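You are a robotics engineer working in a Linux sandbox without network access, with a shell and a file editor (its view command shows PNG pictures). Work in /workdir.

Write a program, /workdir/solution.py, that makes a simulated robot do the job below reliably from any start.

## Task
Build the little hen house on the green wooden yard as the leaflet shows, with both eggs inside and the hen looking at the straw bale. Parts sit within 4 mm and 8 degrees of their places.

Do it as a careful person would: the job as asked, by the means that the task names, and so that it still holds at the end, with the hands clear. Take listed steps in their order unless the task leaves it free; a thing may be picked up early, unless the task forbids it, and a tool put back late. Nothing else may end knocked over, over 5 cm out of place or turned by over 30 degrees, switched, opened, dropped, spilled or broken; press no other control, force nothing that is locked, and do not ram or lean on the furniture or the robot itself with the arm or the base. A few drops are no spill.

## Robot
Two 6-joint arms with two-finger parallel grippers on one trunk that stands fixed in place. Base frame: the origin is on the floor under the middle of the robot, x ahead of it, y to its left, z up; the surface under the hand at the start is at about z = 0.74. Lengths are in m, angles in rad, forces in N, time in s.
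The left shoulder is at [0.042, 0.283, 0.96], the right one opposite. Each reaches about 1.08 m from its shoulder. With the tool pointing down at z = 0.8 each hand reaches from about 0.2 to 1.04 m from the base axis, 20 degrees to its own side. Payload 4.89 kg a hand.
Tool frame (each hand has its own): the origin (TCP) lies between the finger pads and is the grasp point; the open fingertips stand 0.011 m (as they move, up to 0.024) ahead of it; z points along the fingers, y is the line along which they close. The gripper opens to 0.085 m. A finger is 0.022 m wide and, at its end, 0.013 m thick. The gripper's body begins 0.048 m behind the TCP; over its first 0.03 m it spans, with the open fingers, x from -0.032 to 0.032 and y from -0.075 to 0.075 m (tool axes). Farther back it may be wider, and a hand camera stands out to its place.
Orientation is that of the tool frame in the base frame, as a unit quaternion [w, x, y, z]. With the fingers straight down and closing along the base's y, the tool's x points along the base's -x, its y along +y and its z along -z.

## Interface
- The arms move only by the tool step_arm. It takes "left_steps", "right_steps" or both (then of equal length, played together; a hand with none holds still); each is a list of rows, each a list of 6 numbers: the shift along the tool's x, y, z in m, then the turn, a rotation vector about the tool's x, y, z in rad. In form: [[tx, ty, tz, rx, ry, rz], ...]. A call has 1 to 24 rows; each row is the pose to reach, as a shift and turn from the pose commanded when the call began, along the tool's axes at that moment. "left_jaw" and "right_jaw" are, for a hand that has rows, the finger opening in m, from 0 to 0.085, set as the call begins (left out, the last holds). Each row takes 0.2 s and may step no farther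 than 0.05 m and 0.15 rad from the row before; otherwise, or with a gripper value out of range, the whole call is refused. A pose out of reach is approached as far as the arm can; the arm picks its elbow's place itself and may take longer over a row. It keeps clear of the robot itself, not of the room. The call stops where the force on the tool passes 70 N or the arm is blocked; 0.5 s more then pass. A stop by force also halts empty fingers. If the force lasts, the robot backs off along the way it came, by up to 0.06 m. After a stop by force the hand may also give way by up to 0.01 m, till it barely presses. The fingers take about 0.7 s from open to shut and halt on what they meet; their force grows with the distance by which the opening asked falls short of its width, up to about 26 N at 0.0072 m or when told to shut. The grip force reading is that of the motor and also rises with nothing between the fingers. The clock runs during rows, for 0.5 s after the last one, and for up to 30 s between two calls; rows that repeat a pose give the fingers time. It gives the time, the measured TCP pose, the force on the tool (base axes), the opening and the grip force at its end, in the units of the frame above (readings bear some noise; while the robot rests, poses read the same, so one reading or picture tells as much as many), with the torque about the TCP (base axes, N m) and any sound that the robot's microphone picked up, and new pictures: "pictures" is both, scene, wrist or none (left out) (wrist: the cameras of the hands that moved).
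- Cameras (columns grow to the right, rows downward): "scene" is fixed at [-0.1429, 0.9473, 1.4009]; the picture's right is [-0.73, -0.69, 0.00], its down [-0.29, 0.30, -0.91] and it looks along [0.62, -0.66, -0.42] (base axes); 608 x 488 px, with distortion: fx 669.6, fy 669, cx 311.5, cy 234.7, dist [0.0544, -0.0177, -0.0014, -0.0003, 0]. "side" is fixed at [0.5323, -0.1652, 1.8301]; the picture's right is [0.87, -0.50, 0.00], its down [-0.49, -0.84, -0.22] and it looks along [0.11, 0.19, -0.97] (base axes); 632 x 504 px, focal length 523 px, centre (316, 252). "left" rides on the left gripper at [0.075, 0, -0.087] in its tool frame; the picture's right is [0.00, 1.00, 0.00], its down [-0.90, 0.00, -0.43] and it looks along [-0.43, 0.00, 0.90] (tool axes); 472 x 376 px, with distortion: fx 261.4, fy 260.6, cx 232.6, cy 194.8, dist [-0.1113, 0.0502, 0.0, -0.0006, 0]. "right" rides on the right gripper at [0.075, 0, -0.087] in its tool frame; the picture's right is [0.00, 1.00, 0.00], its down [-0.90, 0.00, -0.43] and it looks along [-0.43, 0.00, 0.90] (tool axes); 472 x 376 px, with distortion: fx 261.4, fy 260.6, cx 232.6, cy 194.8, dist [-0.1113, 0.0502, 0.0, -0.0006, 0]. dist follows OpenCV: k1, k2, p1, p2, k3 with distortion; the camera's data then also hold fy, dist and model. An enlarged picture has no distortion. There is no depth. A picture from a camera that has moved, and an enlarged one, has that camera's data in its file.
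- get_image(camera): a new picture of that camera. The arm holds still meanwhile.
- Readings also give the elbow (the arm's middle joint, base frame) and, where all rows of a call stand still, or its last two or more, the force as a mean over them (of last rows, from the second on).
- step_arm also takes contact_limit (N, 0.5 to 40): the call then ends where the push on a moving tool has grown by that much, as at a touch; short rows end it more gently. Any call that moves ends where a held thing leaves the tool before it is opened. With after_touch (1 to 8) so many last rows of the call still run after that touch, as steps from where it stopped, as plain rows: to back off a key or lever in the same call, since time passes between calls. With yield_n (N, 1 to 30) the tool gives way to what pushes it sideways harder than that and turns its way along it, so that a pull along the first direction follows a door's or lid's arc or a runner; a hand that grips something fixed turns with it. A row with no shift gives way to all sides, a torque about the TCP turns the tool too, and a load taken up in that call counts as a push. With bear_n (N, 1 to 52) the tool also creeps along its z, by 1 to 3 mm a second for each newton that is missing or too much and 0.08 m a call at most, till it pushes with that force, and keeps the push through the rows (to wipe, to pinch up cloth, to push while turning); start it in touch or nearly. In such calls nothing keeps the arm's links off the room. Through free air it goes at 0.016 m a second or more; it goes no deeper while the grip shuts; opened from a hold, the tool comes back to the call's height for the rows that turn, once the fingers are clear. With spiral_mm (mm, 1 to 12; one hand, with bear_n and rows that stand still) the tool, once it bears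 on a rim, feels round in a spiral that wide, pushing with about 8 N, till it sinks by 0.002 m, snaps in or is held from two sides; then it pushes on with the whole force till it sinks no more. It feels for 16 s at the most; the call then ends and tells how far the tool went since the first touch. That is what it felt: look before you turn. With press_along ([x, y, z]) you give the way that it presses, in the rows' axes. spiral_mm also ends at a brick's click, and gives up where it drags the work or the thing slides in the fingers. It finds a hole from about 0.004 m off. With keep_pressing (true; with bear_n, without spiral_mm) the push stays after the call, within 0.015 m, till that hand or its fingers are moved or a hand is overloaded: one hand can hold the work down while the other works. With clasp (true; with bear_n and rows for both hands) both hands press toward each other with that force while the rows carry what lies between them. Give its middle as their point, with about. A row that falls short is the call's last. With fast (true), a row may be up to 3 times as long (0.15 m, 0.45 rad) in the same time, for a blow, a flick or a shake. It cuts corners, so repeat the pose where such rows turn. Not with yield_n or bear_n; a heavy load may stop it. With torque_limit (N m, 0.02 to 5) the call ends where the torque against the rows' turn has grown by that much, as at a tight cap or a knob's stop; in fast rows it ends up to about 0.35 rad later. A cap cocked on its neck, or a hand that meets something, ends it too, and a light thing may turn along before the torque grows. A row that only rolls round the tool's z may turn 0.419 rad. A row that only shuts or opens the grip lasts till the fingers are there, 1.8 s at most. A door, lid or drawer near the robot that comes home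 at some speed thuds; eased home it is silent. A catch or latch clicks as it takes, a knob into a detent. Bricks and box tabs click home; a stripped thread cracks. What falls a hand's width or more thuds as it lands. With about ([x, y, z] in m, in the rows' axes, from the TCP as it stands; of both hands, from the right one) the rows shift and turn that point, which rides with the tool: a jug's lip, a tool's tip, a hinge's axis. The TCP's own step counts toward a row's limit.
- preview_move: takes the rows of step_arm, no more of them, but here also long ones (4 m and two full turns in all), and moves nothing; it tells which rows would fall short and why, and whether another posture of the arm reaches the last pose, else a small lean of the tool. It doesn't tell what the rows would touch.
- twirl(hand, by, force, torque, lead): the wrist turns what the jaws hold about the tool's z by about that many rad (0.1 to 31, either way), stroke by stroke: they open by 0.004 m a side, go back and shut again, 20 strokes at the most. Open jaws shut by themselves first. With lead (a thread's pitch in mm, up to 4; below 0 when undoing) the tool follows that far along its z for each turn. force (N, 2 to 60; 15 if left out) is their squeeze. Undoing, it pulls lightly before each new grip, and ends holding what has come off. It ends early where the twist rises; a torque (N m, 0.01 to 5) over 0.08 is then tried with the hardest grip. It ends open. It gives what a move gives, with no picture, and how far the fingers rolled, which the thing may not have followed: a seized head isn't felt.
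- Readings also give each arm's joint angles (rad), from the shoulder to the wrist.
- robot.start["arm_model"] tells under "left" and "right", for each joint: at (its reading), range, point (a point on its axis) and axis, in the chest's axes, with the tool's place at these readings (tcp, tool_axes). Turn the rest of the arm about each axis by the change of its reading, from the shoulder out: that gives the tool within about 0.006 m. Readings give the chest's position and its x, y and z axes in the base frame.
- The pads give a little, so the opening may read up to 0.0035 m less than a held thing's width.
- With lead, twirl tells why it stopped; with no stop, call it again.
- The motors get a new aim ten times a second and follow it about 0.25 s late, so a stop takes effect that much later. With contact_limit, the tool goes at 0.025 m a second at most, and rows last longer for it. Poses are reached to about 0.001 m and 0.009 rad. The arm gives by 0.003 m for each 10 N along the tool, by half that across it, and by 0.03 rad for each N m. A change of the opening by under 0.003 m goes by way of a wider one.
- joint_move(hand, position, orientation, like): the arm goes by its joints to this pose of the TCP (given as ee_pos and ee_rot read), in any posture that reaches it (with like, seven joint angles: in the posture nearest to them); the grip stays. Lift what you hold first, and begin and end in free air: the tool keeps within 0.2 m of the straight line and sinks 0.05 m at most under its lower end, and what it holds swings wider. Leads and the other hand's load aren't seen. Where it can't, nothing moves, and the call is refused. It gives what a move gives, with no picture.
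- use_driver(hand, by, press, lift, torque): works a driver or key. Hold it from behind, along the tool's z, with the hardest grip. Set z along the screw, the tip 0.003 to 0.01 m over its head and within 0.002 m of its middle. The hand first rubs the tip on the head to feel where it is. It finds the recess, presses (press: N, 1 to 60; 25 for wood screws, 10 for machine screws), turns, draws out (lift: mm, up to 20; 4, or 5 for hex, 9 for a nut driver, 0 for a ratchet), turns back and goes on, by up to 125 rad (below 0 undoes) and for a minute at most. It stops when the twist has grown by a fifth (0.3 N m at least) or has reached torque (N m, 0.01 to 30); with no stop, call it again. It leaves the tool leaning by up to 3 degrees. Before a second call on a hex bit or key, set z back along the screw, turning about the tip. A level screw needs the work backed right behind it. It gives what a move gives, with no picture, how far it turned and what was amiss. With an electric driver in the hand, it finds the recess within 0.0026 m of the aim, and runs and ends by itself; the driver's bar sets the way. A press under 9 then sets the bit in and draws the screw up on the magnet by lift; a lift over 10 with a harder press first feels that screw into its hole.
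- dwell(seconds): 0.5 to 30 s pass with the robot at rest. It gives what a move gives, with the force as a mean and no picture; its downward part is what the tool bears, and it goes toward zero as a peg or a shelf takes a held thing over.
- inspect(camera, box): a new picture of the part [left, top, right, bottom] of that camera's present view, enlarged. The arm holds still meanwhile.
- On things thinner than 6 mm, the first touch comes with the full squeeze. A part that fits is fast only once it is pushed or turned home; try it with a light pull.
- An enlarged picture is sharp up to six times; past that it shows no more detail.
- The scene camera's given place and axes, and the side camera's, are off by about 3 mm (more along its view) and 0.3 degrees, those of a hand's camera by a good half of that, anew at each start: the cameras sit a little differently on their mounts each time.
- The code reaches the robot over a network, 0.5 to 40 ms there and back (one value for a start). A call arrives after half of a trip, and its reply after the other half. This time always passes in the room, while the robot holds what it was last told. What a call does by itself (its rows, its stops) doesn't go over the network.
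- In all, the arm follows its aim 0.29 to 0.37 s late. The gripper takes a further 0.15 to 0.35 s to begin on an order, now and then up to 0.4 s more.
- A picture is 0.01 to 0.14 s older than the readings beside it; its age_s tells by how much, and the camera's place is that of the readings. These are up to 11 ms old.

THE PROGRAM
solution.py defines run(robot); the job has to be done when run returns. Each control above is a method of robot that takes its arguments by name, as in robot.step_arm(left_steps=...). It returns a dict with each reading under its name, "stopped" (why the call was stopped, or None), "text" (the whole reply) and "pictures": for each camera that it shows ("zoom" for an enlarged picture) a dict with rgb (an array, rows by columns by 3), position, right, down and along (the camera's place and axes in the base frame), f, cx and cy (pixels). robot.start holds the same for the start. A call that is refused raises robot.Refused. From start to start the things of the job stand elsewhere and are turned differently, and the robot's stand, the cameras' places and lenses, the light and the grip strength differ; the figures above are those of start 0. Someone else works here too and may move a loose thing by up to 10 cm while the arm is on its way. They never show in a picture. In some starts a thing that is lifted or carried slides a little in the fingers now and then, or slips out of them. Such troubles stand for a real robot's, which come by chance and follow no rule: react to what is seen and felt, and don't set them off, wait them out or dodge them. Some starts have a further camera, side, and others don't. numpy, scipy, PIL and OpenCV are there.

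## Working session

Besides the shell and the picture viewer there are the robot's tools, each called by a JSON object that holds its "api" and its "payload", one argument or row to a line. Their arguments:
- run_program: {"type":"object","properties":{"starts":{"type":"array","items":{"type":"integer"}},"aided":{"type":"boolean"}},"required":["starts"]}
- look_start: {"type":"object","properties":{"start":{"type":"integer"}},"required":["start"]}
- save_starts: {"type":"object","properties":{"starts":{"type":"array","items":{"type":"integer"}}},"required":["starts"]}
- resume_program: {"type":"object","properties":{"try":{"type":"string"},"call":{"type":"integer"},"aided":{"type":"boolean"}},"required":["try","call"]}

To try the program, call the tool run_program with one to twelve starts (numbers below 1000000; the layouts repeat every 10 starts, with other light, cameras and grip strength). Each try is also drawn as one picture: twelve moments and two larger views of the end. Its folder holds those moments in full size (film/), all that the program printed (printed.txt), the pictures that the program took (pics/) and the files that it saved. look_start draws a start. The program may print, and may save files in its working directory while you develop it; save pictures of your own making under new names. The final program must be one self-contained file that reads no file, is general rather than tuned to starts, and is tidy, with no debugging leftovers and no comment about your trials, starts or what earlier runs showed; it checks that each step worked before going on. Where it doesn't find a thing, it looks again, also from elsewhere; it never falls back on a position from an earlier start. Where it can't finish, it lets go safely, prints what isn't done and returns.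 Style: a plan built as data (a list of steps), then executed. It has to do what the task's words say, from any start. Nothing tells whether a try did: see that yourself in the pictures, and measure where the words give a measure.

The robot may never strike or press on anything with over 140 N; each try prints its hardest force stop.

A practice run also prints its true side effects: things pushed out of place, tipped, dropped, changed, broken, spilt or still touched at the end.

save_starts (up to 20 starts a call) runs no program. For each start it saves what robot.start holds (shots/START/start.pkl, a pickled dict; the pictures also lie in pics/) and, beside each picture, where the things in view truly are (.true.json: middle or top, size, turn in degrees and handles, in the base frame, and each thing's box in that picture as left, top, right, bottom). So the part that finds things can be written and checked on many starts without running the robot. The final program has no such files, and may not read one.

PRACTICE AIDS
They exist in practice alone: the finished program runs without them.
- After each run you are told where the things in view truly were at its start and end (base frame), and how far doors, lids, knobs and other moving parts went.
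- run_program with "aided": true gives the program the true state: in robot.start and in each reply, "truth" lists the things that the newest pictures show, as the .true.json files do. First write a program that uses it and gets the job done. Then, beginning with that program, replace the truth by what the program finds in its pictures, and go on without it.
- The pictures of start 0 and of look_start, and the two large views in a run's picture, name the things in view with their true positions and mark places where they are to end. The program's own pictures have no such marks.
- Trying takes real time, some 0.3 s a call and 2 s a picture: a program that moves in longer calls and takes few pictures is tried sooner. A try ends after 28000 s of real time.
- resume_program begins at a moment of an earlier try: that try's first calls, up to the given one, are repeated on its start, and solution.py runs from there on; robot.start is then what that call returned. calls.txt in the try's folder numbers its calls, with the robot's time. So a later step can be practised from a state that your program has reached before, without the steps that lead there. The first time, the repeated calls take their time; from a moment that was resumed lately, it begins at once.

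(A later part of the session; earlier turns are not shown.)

View /workdir/v/side0.png

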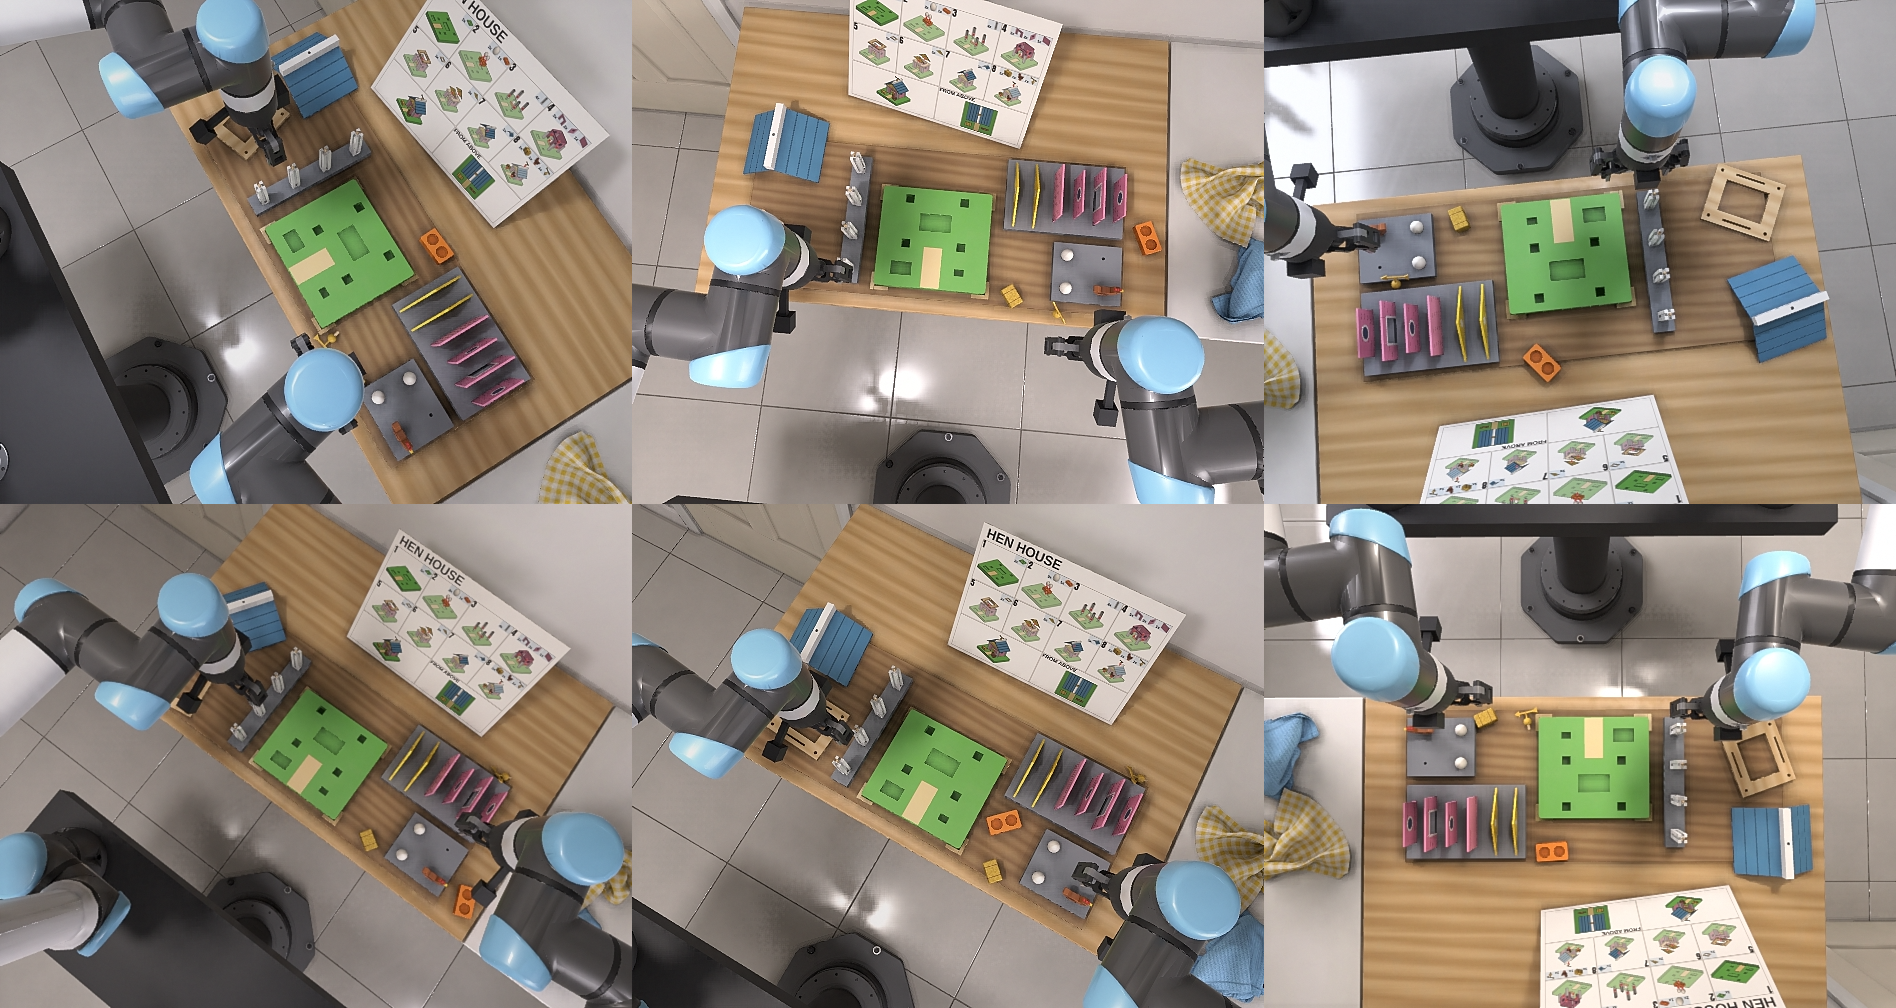

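View /workdir/v/side1.png

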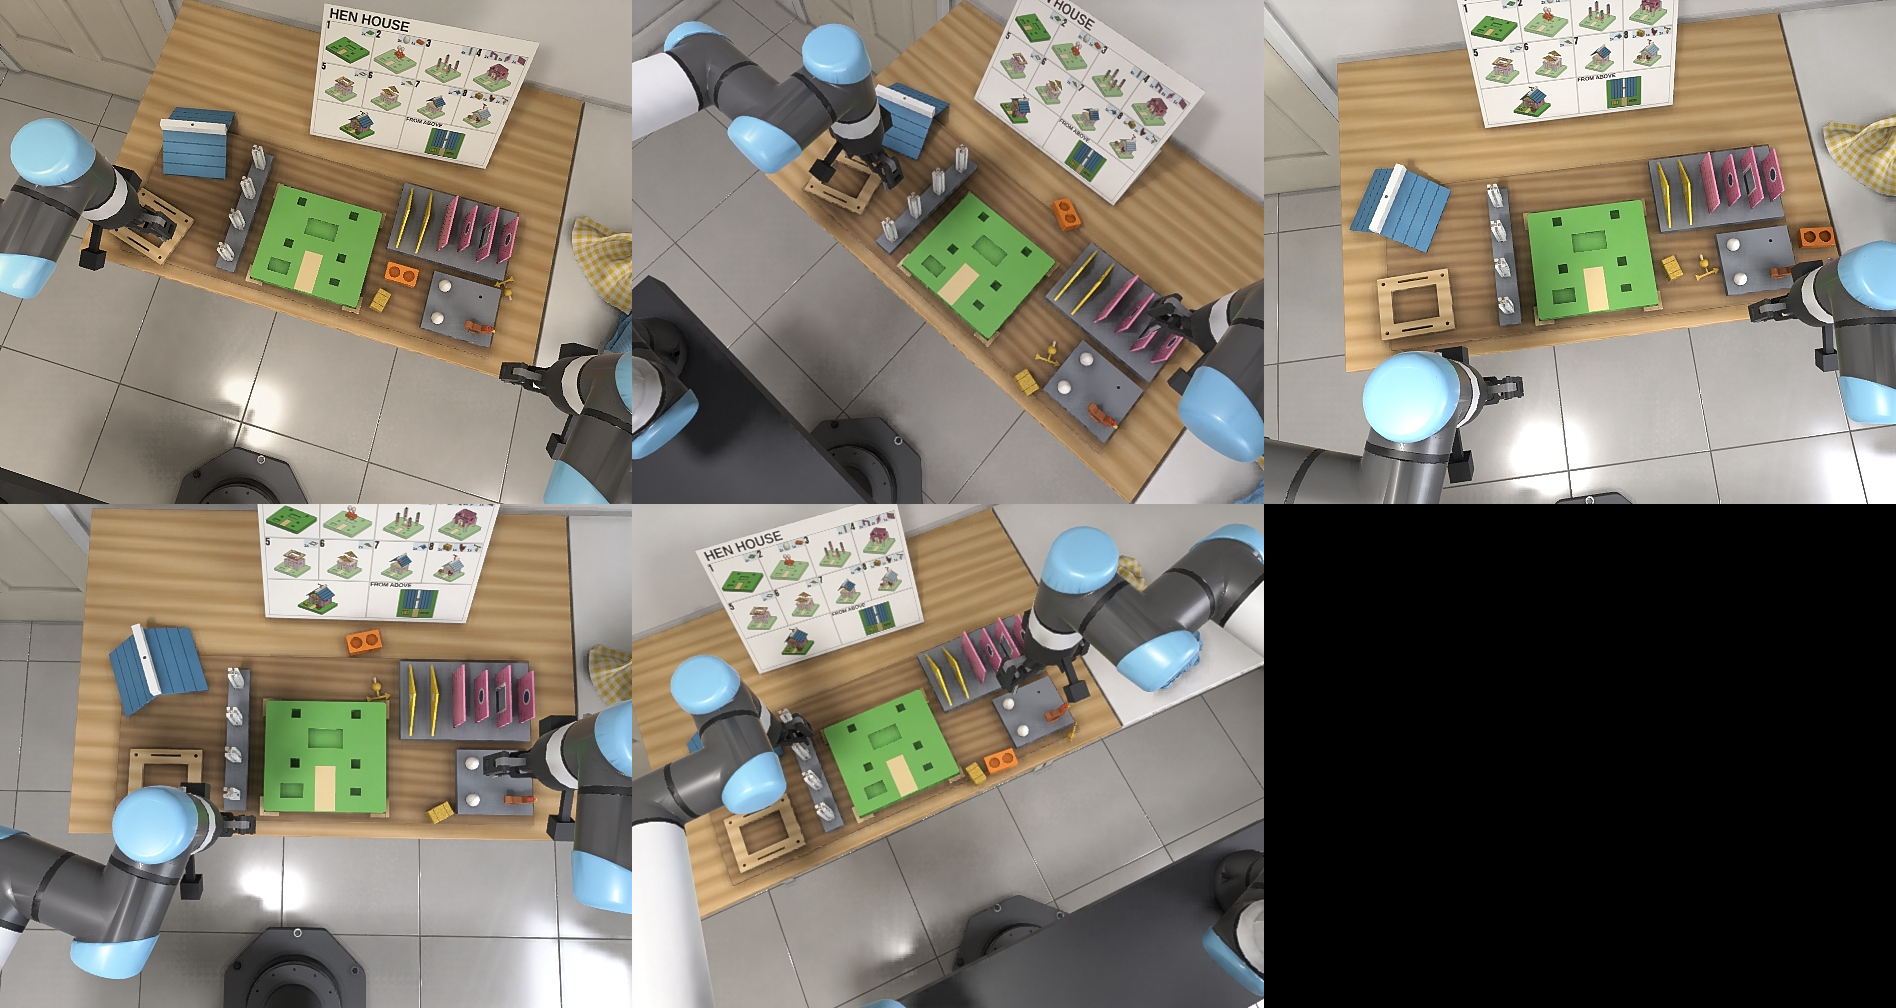

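View /workdir/v/scene0.png

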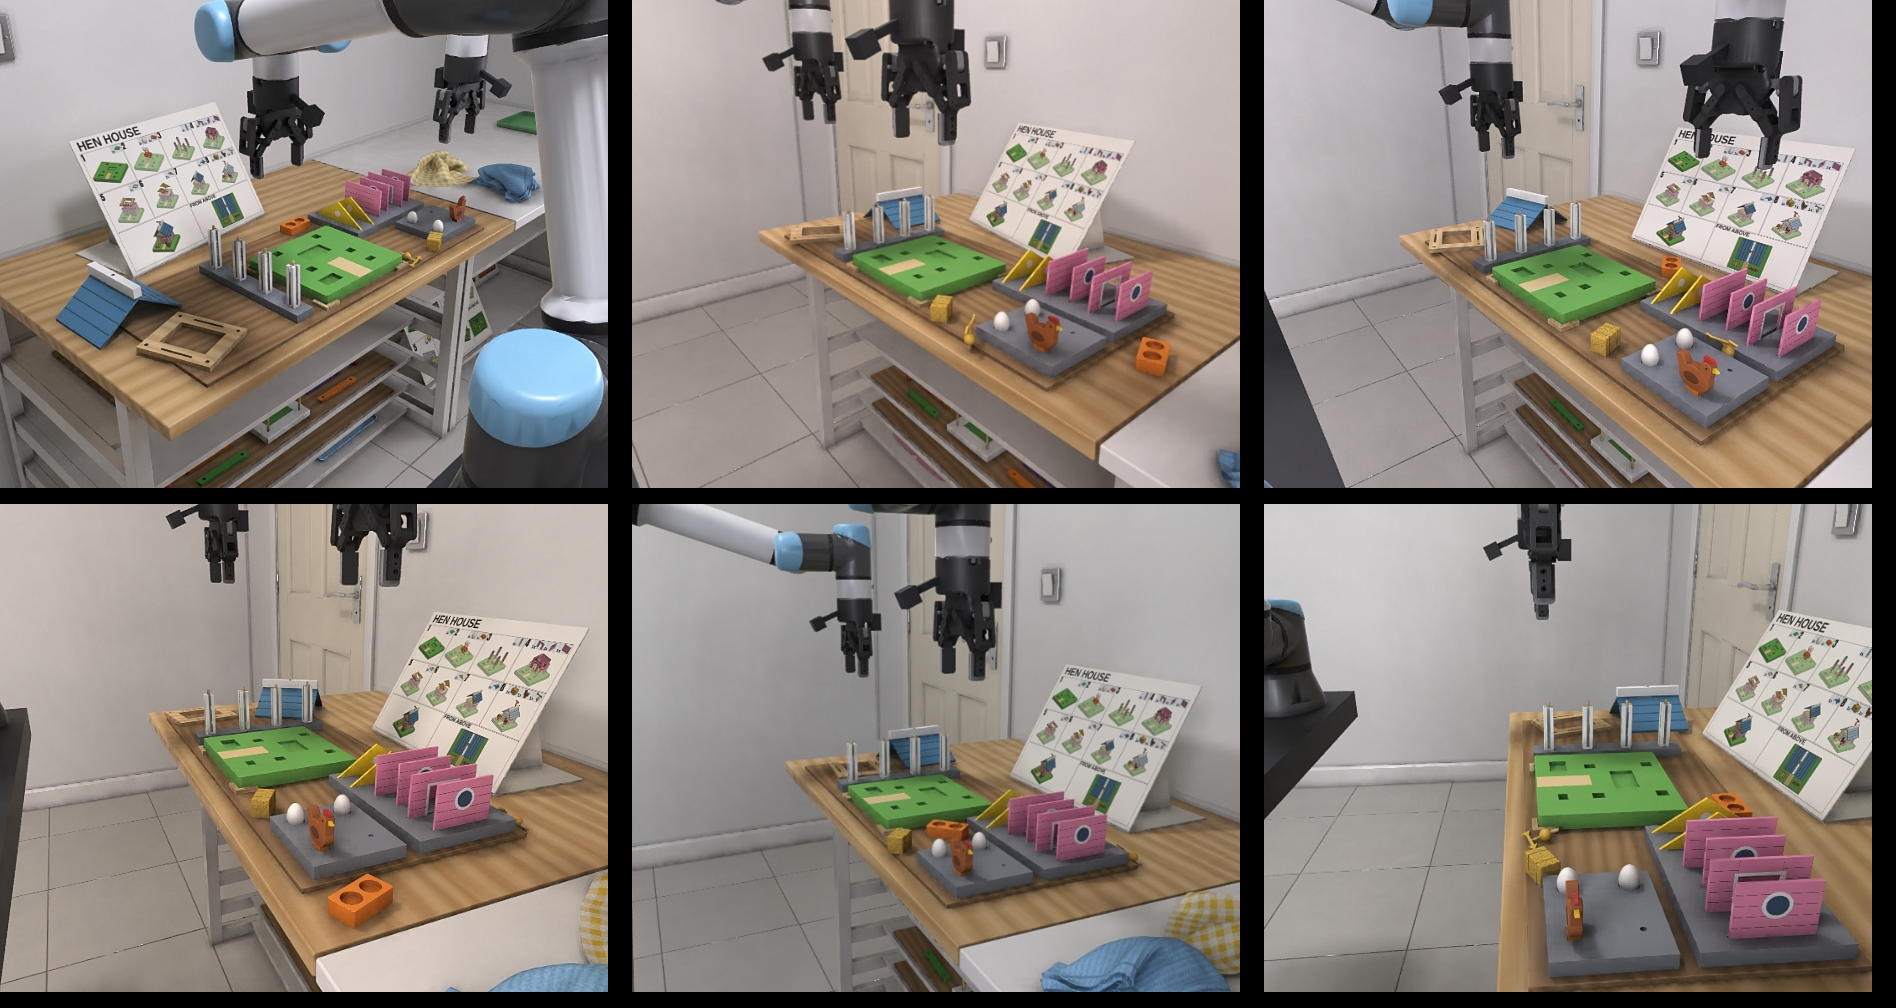

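```bash
cd /workdir; mkdir -p dev; cat > dev/base0.py <<'EOF'
import numpy as np, pickle, time
from scipy.spatial.transform import Rotation as Rot
def quat2R(q): return Rot.from_quat([q[1],q[2],q[3],q[0]]).as_matrix()
def R2quat(R):
    q=Rot.from_matrix(R).as_quat(); return [float(q[3]),float(q[0]),float(q[1]),float(q[2])]
DOWN=np.diag([-1.,1,-1])
def Rz(a): return Rot.from_euler('z',a,degrees=True).as_matrix()
def Ry(a): return Rot.from_euler('y',a,degrees=True).as_matrix()
def Rx(a): return Rot.from_euler('x',a,degrees=True).as_matrix()
class B:
    def __init__(s,robot):
        s.r=robot; s.last=robot.start; s.n=0
        s.cmd={h:(np.array(robot.start[h+'_ee_pos']),quat2R(robot.start[h+'_ee_rot'])) for h in('left','right')}
    def meas(s,h): return np.array(s.last[h+'_ee_pos']),quat2R(s.last[h+'_ee_rot'])
    def move(s,h,p,R=None,jaw=None,step=0.04,**kw):
        p0,R0=s.cmd[h]; p=np.array(p,float); R=R0 if R is None else R
        rv=Rot.from_matrix(R0.T@R).as_rotvec()
        n=max(1,int(np.ceil(max(np.linalg.norm(p-p0)/step,np.linalg.norm(rv)/0.14))))
        poses=[(p0+(p-p0)*i/n,R0@Rot.from_rotvec(rv*i/n).as_matrix()) for i in range(1,n+1)]
        while poses:
            ch,poses=poses[:24],poses[24:]
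            p0,R0=s.cmd[h]
            rows=[[float(x) for x in np.r_[R0.T@(a-p0),Rot.from_matrix(R0.T@b).as_rotvec()]] for a,b in ch]
            a={h+'_steps':rows}
            if jaw is not None: a[h+'_jaw']=jaw
            s.last=s.r.step_arm(**a,**kw)
            s.cmd[h]=ch[-1]
            if s.last['stopped']:
                print('STOP',s.last['stopped']); s.cmd[h]=s.meas(h); break
        m=s.meas(h)
        if np.linalg.norm(m[0]-s.cmd[h][0])>0.003: print('short',m[0],s.cmd[h][0],s.last['text']); s.cmd[h]=m
        return s.last
    def save(s,name,pic):
        pickle.dump(pic,open(name+'.pkl','wb'))
    def shot(s,cam,name):
        r=s.r.get_image(camera=cam); s.save(name,dict(r['pictures'][cam],reply={k:v for k,v in r.items() if k!='pictures'})); return r
    def zoom(s,cam,box,name):
        r=s.r.inspect(camera=cam,box=[int(b) for b in box]); s.save(name,dict(r['pictures']['zoom'],reply={k:v for k,v in r.items() if k!='pictures'})); return r
EOF
cat dev/base0.py > solution.py; cat >> solution.py <<'EOF'
def run(robot):
    b=B(robot)
    import os; print(os.getcwd())
    t=time.time()
    b.move('left',[0.55,0.45,1.05])
    r=b.move('right',[0.85,-0.05,1.05],Ry(-15)@DOWN)
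    print(r['text'],time.time()-t)
    r=b.shot('right','a'); print(r['text'],time.time()-t)
    for i,(x,y) in enumerate([(100,60),(230,60),(100,160),(230,160)]):
        r=b.zoom('right',[x,y,x+140,y+110],'z%d'%i)
    print(r['text'],time.time()-t); print({k:(v if k!='rgb' else v.shape) for k,v in r['pictures']['zoom'].items()})
    b.move('right',[0.9,-0.05,1.0],Rz(180-1)@Ry(0)@DOWN if 0 else Ry(-25)@DOWN)
    r=b.shot('right','b')
    r=b.zoom('side',[370,0,610,230],'zs')
    r=b.zoom('scene',[60,100,270,280],'zc')
EOF
```

```text
(no output)
```

{"api": "run_program", "payload": {
  "starts": [0],
  "aided": true
}}

```text
start 0: the program ran to its end; ended at 6 s after 11 calls; force stops 0; side effects: none; picture: runs/002_start0/film.png
truly, at the start (base frame, m): grooved post middle [0.61, 0.202, 0.805], turned -90.0 degrees; grooved post middle [0.685, 0.202, 0.805], turned -90.0 degrees; grooved post middle [0.76, 0.202, 0.805], turned -90.0 degrees; grooved post middle [0.835, 0.202, 0.805], turned -90.0 degrees; plain wall middle [0.808, -0.235, 0.791], turned 0.0 degrees; window wall middle [0.808, -0.279, 0.791], turned 0.0 degrees; doorway wall middle [0.808, -0.323, 0.791], turned 0.0 degrees; window wall middle [0.808, -0.367, 0.791], turned 0.0 degrees; ceiling frame middle [0.669, 0.388, 0.753], turned 20.0 degrees; roof gable middle [0.808, -0.145, 0.786], turned 0.0 degrees; roof gable middle [0.808, -0.189, 0.786], turned 0.0 degrees; hen house roof middle [0.849, 0.422, 0.786], turned 92.0 degrees; weather vane middle [0.584, -0.122, 0.756], turned -77.0 degrees; nesting block middle [0.874, -0.067, 0.758], turned 94.0 degrees; wooden egg middle [0.68, -0.265, 0.776], turned -90.0 degrees; wooden egg middle [0.608, -0.265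, 0.776], turned -90.0 degrees
truly, at the end (base frame, m): grooved post middle [0.61, 0.202, 0.805], turned -90.0 degrees; grooved post middle [0.685, 0.202, 0.805], turned -90.0 degrees; grooved post middle [0.76, 0.202, 0.805], turned -90.0 degrees; grooved post middle [0.835, 0.202, 0.805], turned -90.0 degrees; plain wall middle [0.808, -0.235, 0.791], turned 0.0 degrees; window wall middle [0.808, -0.279, 0.791], turned 0.0 degrees; doorway wall middle [0.808, -0.323, 0.791], turned 0.0 degrees; window wall middle [0.808, -0.367, 0.791], turned 0.0 degrees; ceiling frame middle [0.669, 0.388, 0.753], turned 20.0 degrees; roof gable middle [0.808, -0.145, 0.786], turned 0.0 degrees; roof gable middle [0.808, -0.189, 0.786], turned 0.0 degrees; hen house roof middle [0.849, 0.422, 0.786], turned 92.0 degrees; weather vane middle [0.584, -0.122, 0.756], turned -77.0 degrees; nesting block middle [0.874, -0.067, 0.758], turned 94.0 degrees; wooden egg middle [0.68, -0.265, 0.776], turned -90.0 degrees; wooden egg middle [0.608, -0.265, 0.776], turned -90.0 degrees
/workdir/runs/002_start0
clock: 4.7
left_ee_pos: [0.5502, 0.4493, 1.0496]
left_ee_rot: [0.0, 0.0, 1.0, 0.0]
left_ft_force: [0.2, 0.3, -0.6]
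left_ft_torque: [-0.01, 0.01, 0.02]
left_width: 0.0852
left_grip_force: 0.0
left_joint angles: [-0.337, -0.019, 0.0, 1.831, 1.812, 1.571, -0.337]
left_elbow: [0.0552, 0.4091, 1.385]
right_ee_pos: [0.8499, -0.0492, 1.0489]
right_ee_rot: [0.128, 0.001, 0.992, -0.002]
right_ft_force: [-0.5, 0.6, -0.6]
right_ft_torque: [-0.02, 0.01, 0.02]
right_width: 0.0852
right_grip_force: 0.1
right_joint angles: [0.307, 0.846, 0.0, 0.681, 1.77, 1.651, 0.3]
right_elbow: [0.3602, -0.3159, 1.2425]
right joints allow a turn about the tool's z of: [2.618, -3.316]
chest position: [-0.0, 0.0001, 0.96]
chest axes: [[1.0, 0.0001, -0.0001], [-0.0001, 1.0, 0.0], [0.0001, 0.0, 1.0]] 2.961369752883911
taken 4.286588430404663
3.25 times; it has an f, cx and cy of its own 7.412811756134033
{'position': array([ 0.7546, -0.049 ,  1.1153]), 'right': array([ 0.0024,  1.    , -0.0032]), 'down': array([7.644e-01, 3.000e-04, 6.448e-01]), 'along': array([ 0.6448, -0.004 , -0.7644]), 'f': 849.6, 'cx': 8.5, 'cy': 119.4, 'age_s': 0.04, 'rgb': (376, 472, 3)}
```

```bash
cd /workdir; ls runs/002_start0 runs/002_start0/*/; cat runs/002_start0/calls.txt; cat > dev/mont.py <<'EOF'
import sys,pickle,numpy as np
from PIL import Image
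def mont(files,out,cols=3,scale=1.0):
    ims=[]
    for f in files:
        im=Image.fromarray(pickle.load(open(f,'rb'))['rgb']) if f.endswith('pkl') else Image.open(f).convert('RGB')
        ims.append(im.resize((int(im.width*scale),int(im.height*scale)),Image.LANCZOS))
    w=max(i.width for i in ims); h=max(i.height for i in ims)
    W=Image.new('RGB',(w*min(cols,len(ims)),h*((len(ims)+cols-1)//cols)))
    for k,i in enumerate(ims): W.paste(i,((k%cols)*w,(k//cols)*h))
    W.save(out)
if __name__=='__main__':
    mont(sys.argv[4:],sys.argv[1],int(sys.argv[2]),float(sys.argv[3]))
EOF
cd runs/002_start0; python3 ../../dev/mont.py ../../v/m.png 3 1 a.pkl b.pkl z?.pkl zs.pkl zc.pkl
```

```text
runs/002_start0:
a.pkl
b.pkl
calls.txt
film
film.png
pics
printed.txt
solution.py
z0.pkl
z1.pkl
z2.pkl
z3.pkl
zc.pkl
zs.pkl

runs/002_start0/film/:
00_0s.png
01_0s.png
02_0s.png
03_6s.png
04_6s.png
05_6s.png
06_6s.png
07_6s.png
08_6s.png
09_6s.png
10_6s.png
11_6s.png

runs/002_start0/pics/:
000_left.json
000_left.png
000_right.json
000_right.png
000_scene.json
000_scene.png
000_side.json
000_side.png
003_right.json
003_right.png
004_zoom.json
004_zoom.png
005_zoom.json
005_zoom.png
006_zoom.json
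006_zoom.png
007_zoom.json
007_zoom.png
010_right.json
010_right.png
011_zoom.json
011_zoom.png
012_zoom.json
012_zoom.png
1 2.2 s step_arm
2 4.7 s step_arm
3 4.7 s get_image
4 4.7 s inspect
5 4.8 s inspect
6 4.8 s inspect
7 4.8 s inspect
8 5.9 s step_arm
9 5.9 s get_image
10 5.9 s inspect
11 5.9 s inspect
```

View /workdir/v/m.png

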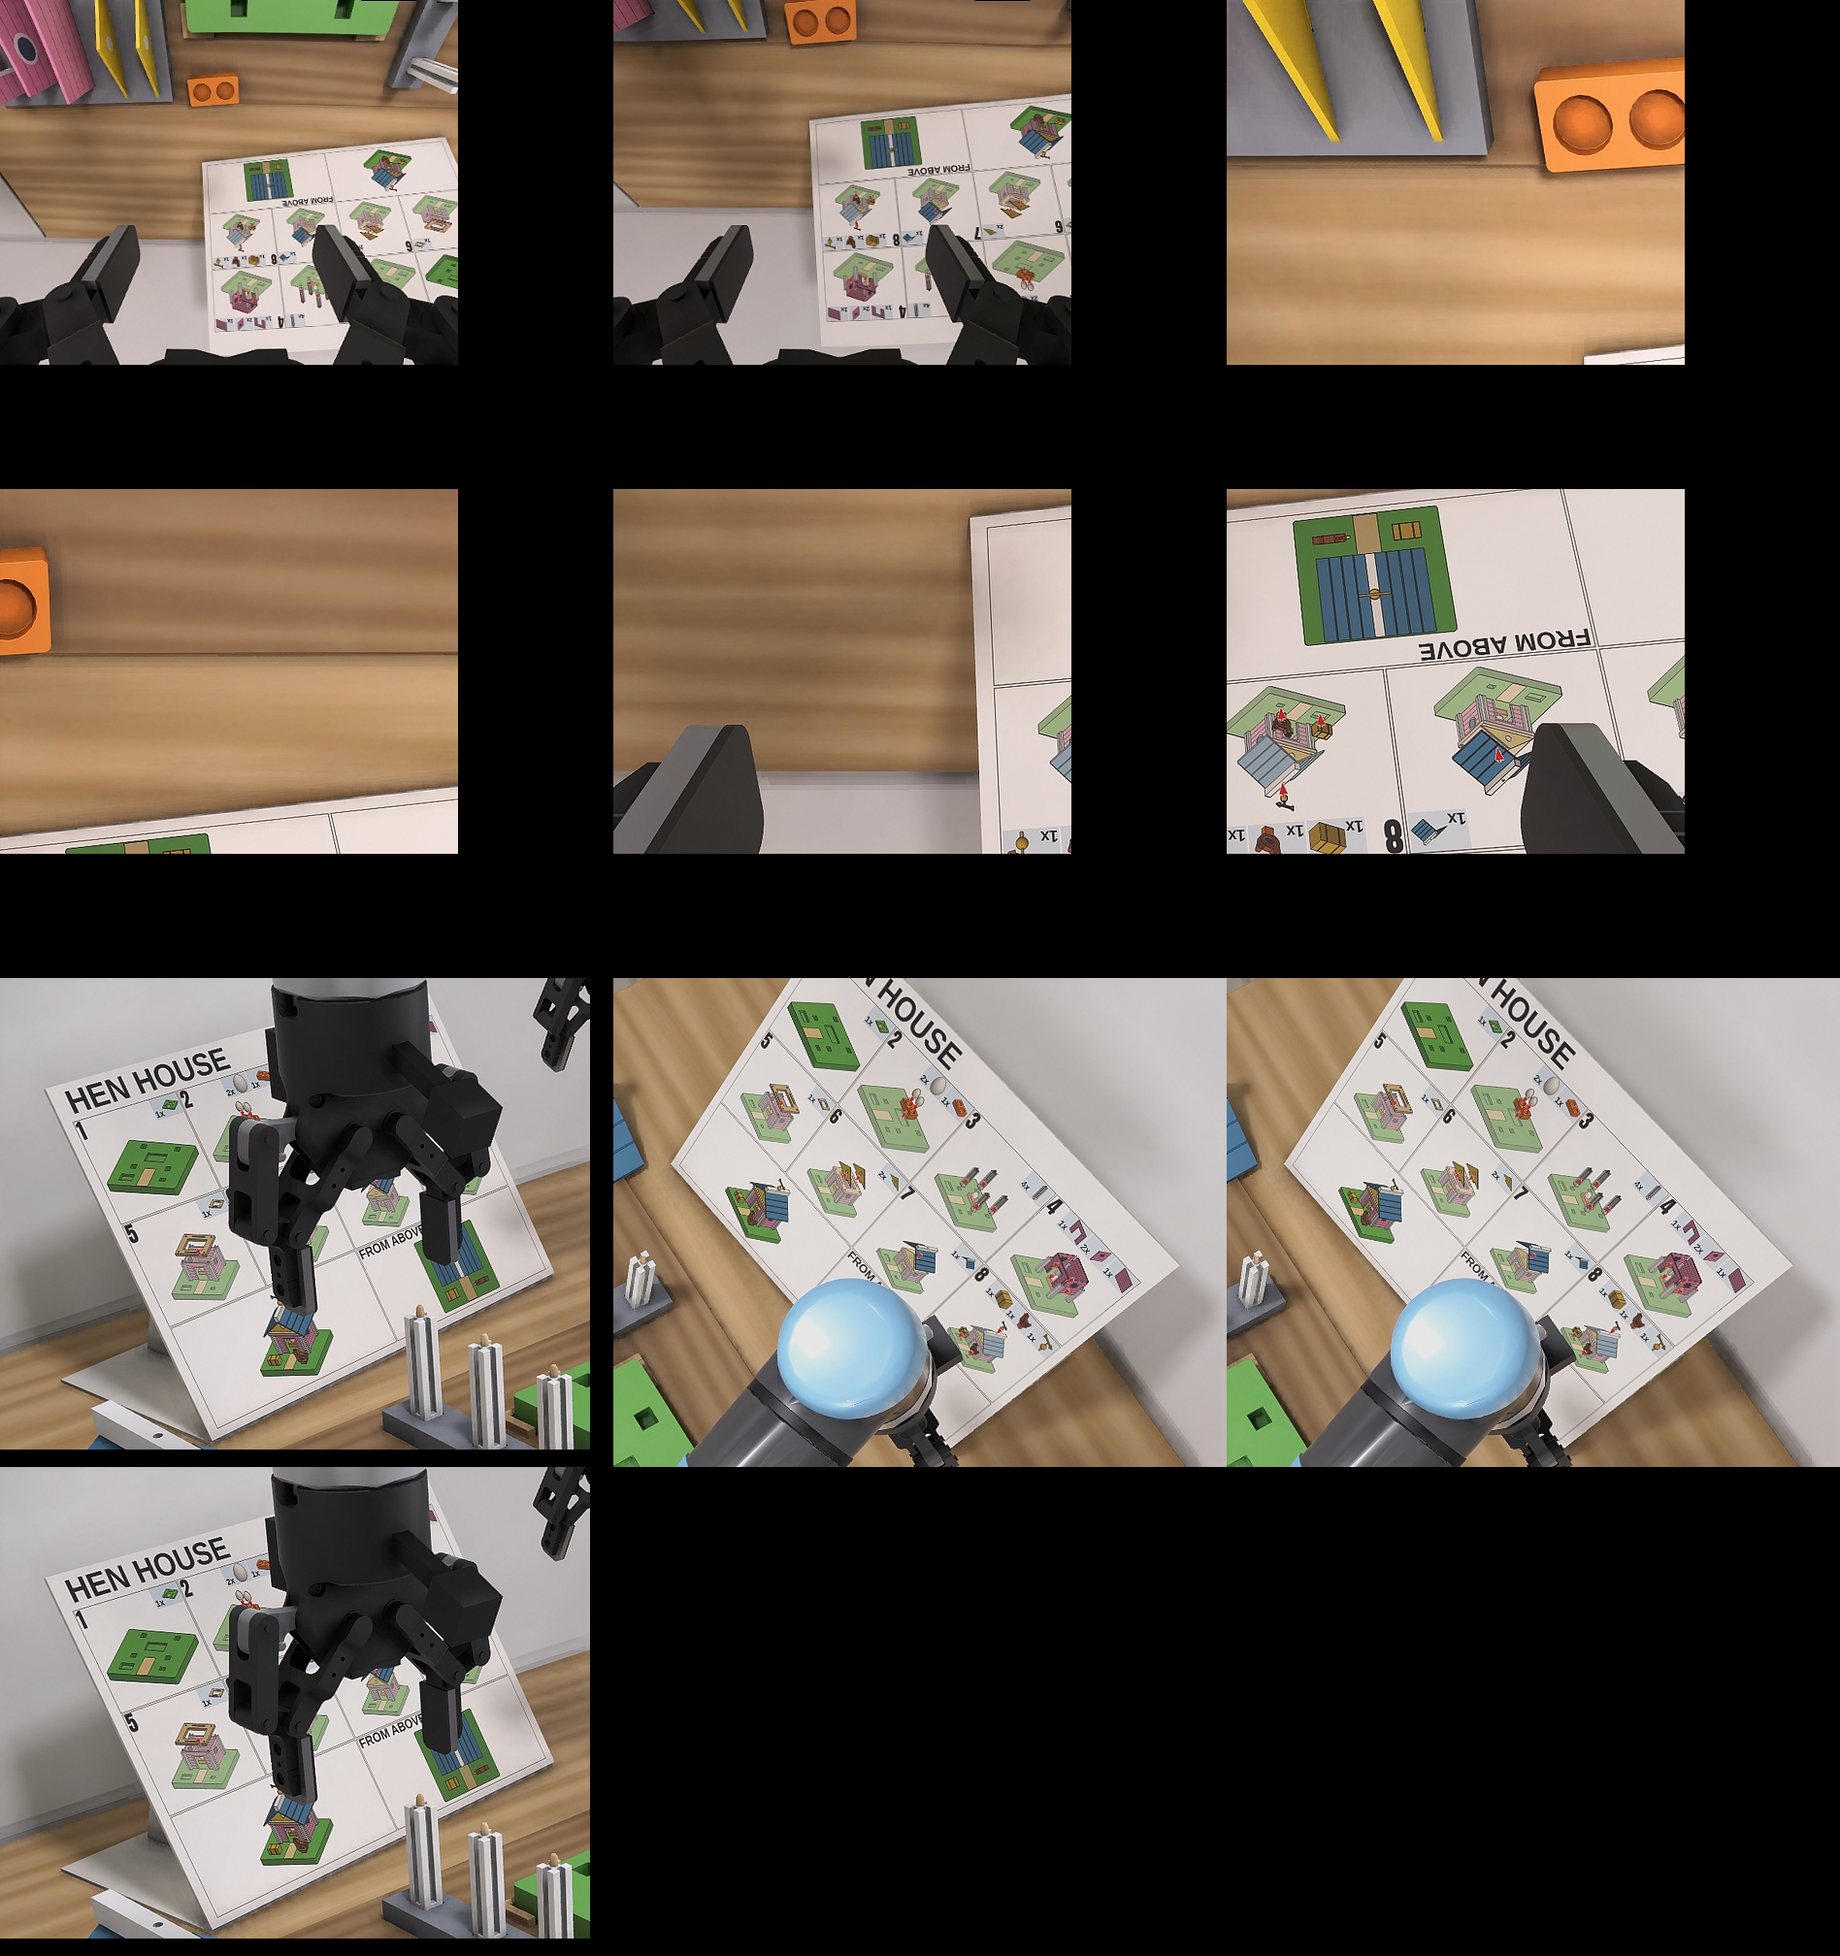

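```bash
cd /workdir; cat >> dev/base0.py <<'EOF'
    def campose(s,h):
        p,R=s.meas(h)
        return p+R@np.array([0.075,0,-0.087]), R@np.array([[0,-0.9029,-0.4298],[1,0,0],[0,-0.4298,0.9029]])
    def zoom_at(s,h,P,half,name):
        c,M=s.campose(h); v=M.T@(np.array(P)-c); f=261.4
        x,y=v[:2]/v[2]; r2=x*x+y*y; k=1-0.1113*r2+0.0502*r2*r2
        u,w=232.6+f*x*k,194.8+f*y*k
        a=max(39,f*half/v[2]); bb=a*376/472
        u=np.clip(u,a,472-a); w=np.clip(w,bb,376-bb)
        return s.zoom(h,[u-a,w-bb,u+a,w+bb],name)
    def view(s,h,P,dist,yaw=0,pitch=0,jaw=None,up=0.0):
        # camera looks at P; pitch 0 => camera axis vertical
        R=Rz(yaw)@Ry(25.45-pitch)@DOWN
        d=R@np.array([-0.4298,0,0.9029])
        d=d*np.cos(up)-np.sin(up)*(R@np.array([-0.9029,0,-0.4298]))
        c=np.array(P)-d*dist
        return s.move(h,c-R@np.array([0.075,0,-0.087]),R,jaw=jaw)
EOF
cat dev/base0.py > solution.py; cat >> solution.py <<'EOF'
def run(robot):
    b=B(robot)
    b.move('left',[0.55,0.5,1.05])
    r=b.move('right',[0.88,0.06,1.08],Ry(-50)@DOWN)
    r=b.shot('right','a')
    k=0
    for y in (20,90,160):
      for x in (80,160,240,320):
        b.zoom('right',[x,y,x+100,y+80],'z%02d'%k); k+=1
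EOF
```

```text
(no output)
```

{"api": "run_program", "payload": {
  "starts": [0]
}}

```text
start 0: the program ran to its end; ended at 6 s after 15 calls; force stops 0; side effects: none; picture: runs/003_start0/film.png
truly, at the start (base frame, m): grooved post middle [0.61, 0.202, 0.805], turned -90.0 degrees; grooved post middle [0.685, 0.202, 0.805], turned -90.0 degrees; grooved post middle [0.76, 0.202, 0.805], turned -90.0 degrees; grooved post middle [0.835, 0.202, 0.805], turned -90.0 degrees; plain wall middle [0.808, -0.235, 0.791], turned 0.0 degrees; window wall middle [0.808, -0.279, 0.791], turned 0.0 degrees; doorway wall middle [0.808, -0.323, 0.791], turned 0.0 degrees; window wall middle [0.808, -0.367, 0.791], turned 0.0 degrees; ceiling frame middle [0.669, 0.388, 0.753], turned 20.0 degrees; roof gable middle [0.808, -0.145, 0.786], turned 0.0 degrees; roof gable middle [0.808, -0.189, 0.786], turned 0.0 degrees; hen house roof middle [0.849, 0.422, 0.786], turned 92.0 degrees; weather vane middle [0.584, -0.122, 0.756], turned -77.0 degrees; nesting block middle [0.874, -0.067, 0.758], turned 94.0 degrees; wooden egg middle [0.68, -0.265, 0.776], turned -90.0 degrees; wooden egg middle [0.608, -0.265, 0.776], turned -90.0 degrees
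truly, at the end (base frame, m): grooved post middle [0.61, 0.202, 0.805], turned -90.0 degrees; grooved post middle [0.685, 0.202, 0.805], turned -90.0 degrees; grooved post middle [0.76, 0.202, 0.805], turned -90.0 degrees; grooved post middle [0.835, 0.202, 0.805], turned -90.0 degrees; plain wall middle [0.808, -0.235, 0.791], turned 0.0 degrees; window wall middle [0.808, -0.279, 0.791], turned 0.0 degrees; doorway wall middle [0.808, -0.323, 0.791], turned 0.0 degrees; window wall middle [0.808, -0.367, 0.791], turned 0.0 degrees; ceiling frame middle [0.669, 0.388, 0.753], turned 20.0 degrees; roof gable middle [0.808, -0.145, 0.786], turned 0.0 degrees; roof gable middle [0.808, -0.189, 0.786], turned 0.0 degrees; hen house roof middle [0.849, 0.422, 0.786], turned 92.0 degrees; weather vane middle [0.584, -0.122, 0.756], turned -77.0 degrees; nesting block middle [0.874, -0.067, 0.758], turned 94.0 degrees; wooden egg middle [0.68, -0.265, 0.776], turned -90.0 degrees; wooden egg middle [0.608, -0.265, 0.776], turned -90.0 degrees
```

```bash
cd /workdir/runs/003_start0; python3 - <<'EOF'
import pickle,numpy as np,cv2
from PIL import Image
W=np.zeros((1100,1700,3),np.uint8)
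F=1200
for k in range(12):
    p=pickle.load(open('z%02d.pkl'%k,'rb'))
    s=F/p['f']; M=np.array([[s,0,760-s*p['cx']],[0,s,850-s*p['cy']]])
    im=cv2.warpAffine(p['rgb'],M,(1700,1100),flags=cv2.INTER_CUBIC); m=cv2.warpAffine(np.ones((376,472),np.uint8),M,(1700,1100))
    m=cv2.erode(m,np.ones((5,5)))
    W[m>0]=im[m>0]
Image.fromarray(W[::-1,::-1]).save('../../v/m.png')
EOF
```

```text
(no output)
```

View /workdir/v/m.png

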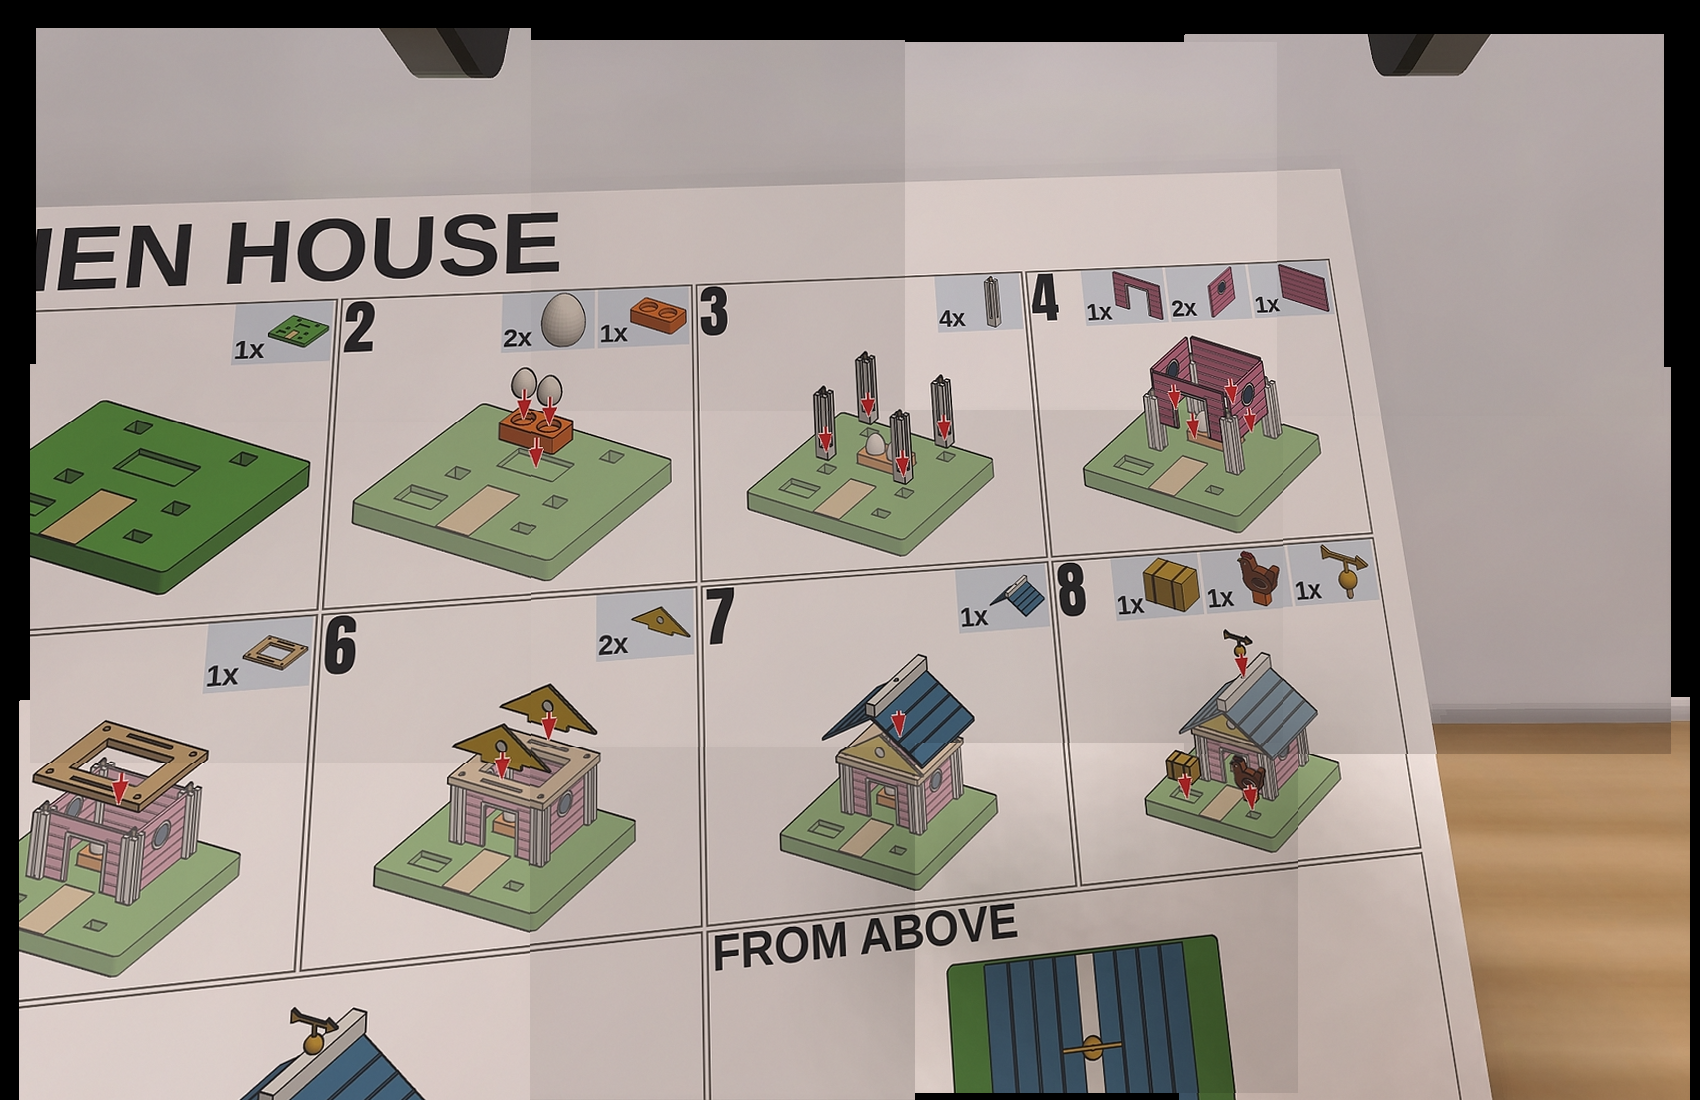

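```bash
cd /workdir; cat dev/base0.py > solution.py; cat >> solution.py <<'EOF'
def run(robot):
    b=B(robot)
    b.move('left',[0.55,0.5,1.05])
    r=b.move('right',[0.92,0.06,0.98],Ry(-50)@DOWN)
    r=b.shot('right','a')
    k=0
    for y in (10,80):
      for x in (80,160,240,320):
        b.zoom('right',[x,y,x+100,y+80],'l%02d'%k); k+=1
    b.move('right',[0.7,-0.1,1.05],DOWN)
    # yard from above
    b.view('right',[0.70,0.04,0.77],0.30); b.shot('right','yard'); b.zoom_at('right',[0.70,0.04,0.77],0.16,'yardz')
    for i,P in enumerate([[0.63,-0.02,0.77],[0.63,0.10,0.77],[0.77,-0.02,0.77],[0.77,0.10,0.77]]): b.zoom_at('right',P,0.08,'yard%d'%i)
    # vane
    P=[0.584,-0.122,0.756]
    b.view('right',P,0.22); b.zoom_at('right',P,0.04,'vane0')
    b.zoom_at('right',[0.58,-0.21,0.76],0.04,'bale0')
    b.view('right',P,0.22,pitch=45); b.zoom_at('right',P,0.04,'vane1')
    b.zoom_at('right',[0.58,-0.21,0.76],0.04,'bale1')
    P=[0.61,-0.35,0.79]
    b.view('right',P,0.25,pitch=55); b.zoom_at('right',P,0.05,'hen1');b.zoom_at('right',[0.608,-0.265,0.776],0.04,'egg1')
    b.view('right',P,0.22); b.zoom_at('right',P,0.05,'hen0'); b.zoom_at('right',[0.65,-0.31,0.76],0.11,'tray')
    b.move('right',[0.7,-0.25,1.0],DOWN)
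    P=[0.808,-0.25,0.79]
    b.view('right',P,0.28); b.zoom_at('right',P,0.17,'rack0')
    b.move('right',[0.75,-0.1,1.05],Rz(-90)@DOWN)
    P=[0.808,-0.145,0.786]
    b.view('right',P,0.26,yaw=-90,pitch=50); b.zoom_at('right',P,0.1,'gable1')
    b.move('right',[0.8,-0.1,1.05],DOWN)
    P=[0.874,-0.067,0.758]
    b.view('right',P,0.24); b.zoom_at('right',P,0.05,'nest0')
    b.move('right',[0.6,-0.3,1.05],DOWN)
    P=[0.669,0.388,0.758]
    b.view('left',P,0.25); b.zoom_at('left',P,0.12,'frame0')
    P=[0.849,0.422,0.80]
    b.view('left',P,0.27); b.zoom_at('left',P,0.13,'roof0')
    b.view('left',P,0.3,pitch=65); b.zoom_at('left',P,0.11,'roof1')
    b.move('left',[0.6,0.3,1.05],DOWN)
    P=[0.61,0.202,0.85]
    b.view('left',P,0.20); b.zoom_at('left',P,0.02,'post0')
    P=[0.61,0.202,0.81]
    b.view('left',P,0.25,pitch=60); b.zoom_at('left',P,0.08,'post1')
EOF
```

```text
(no output)
```

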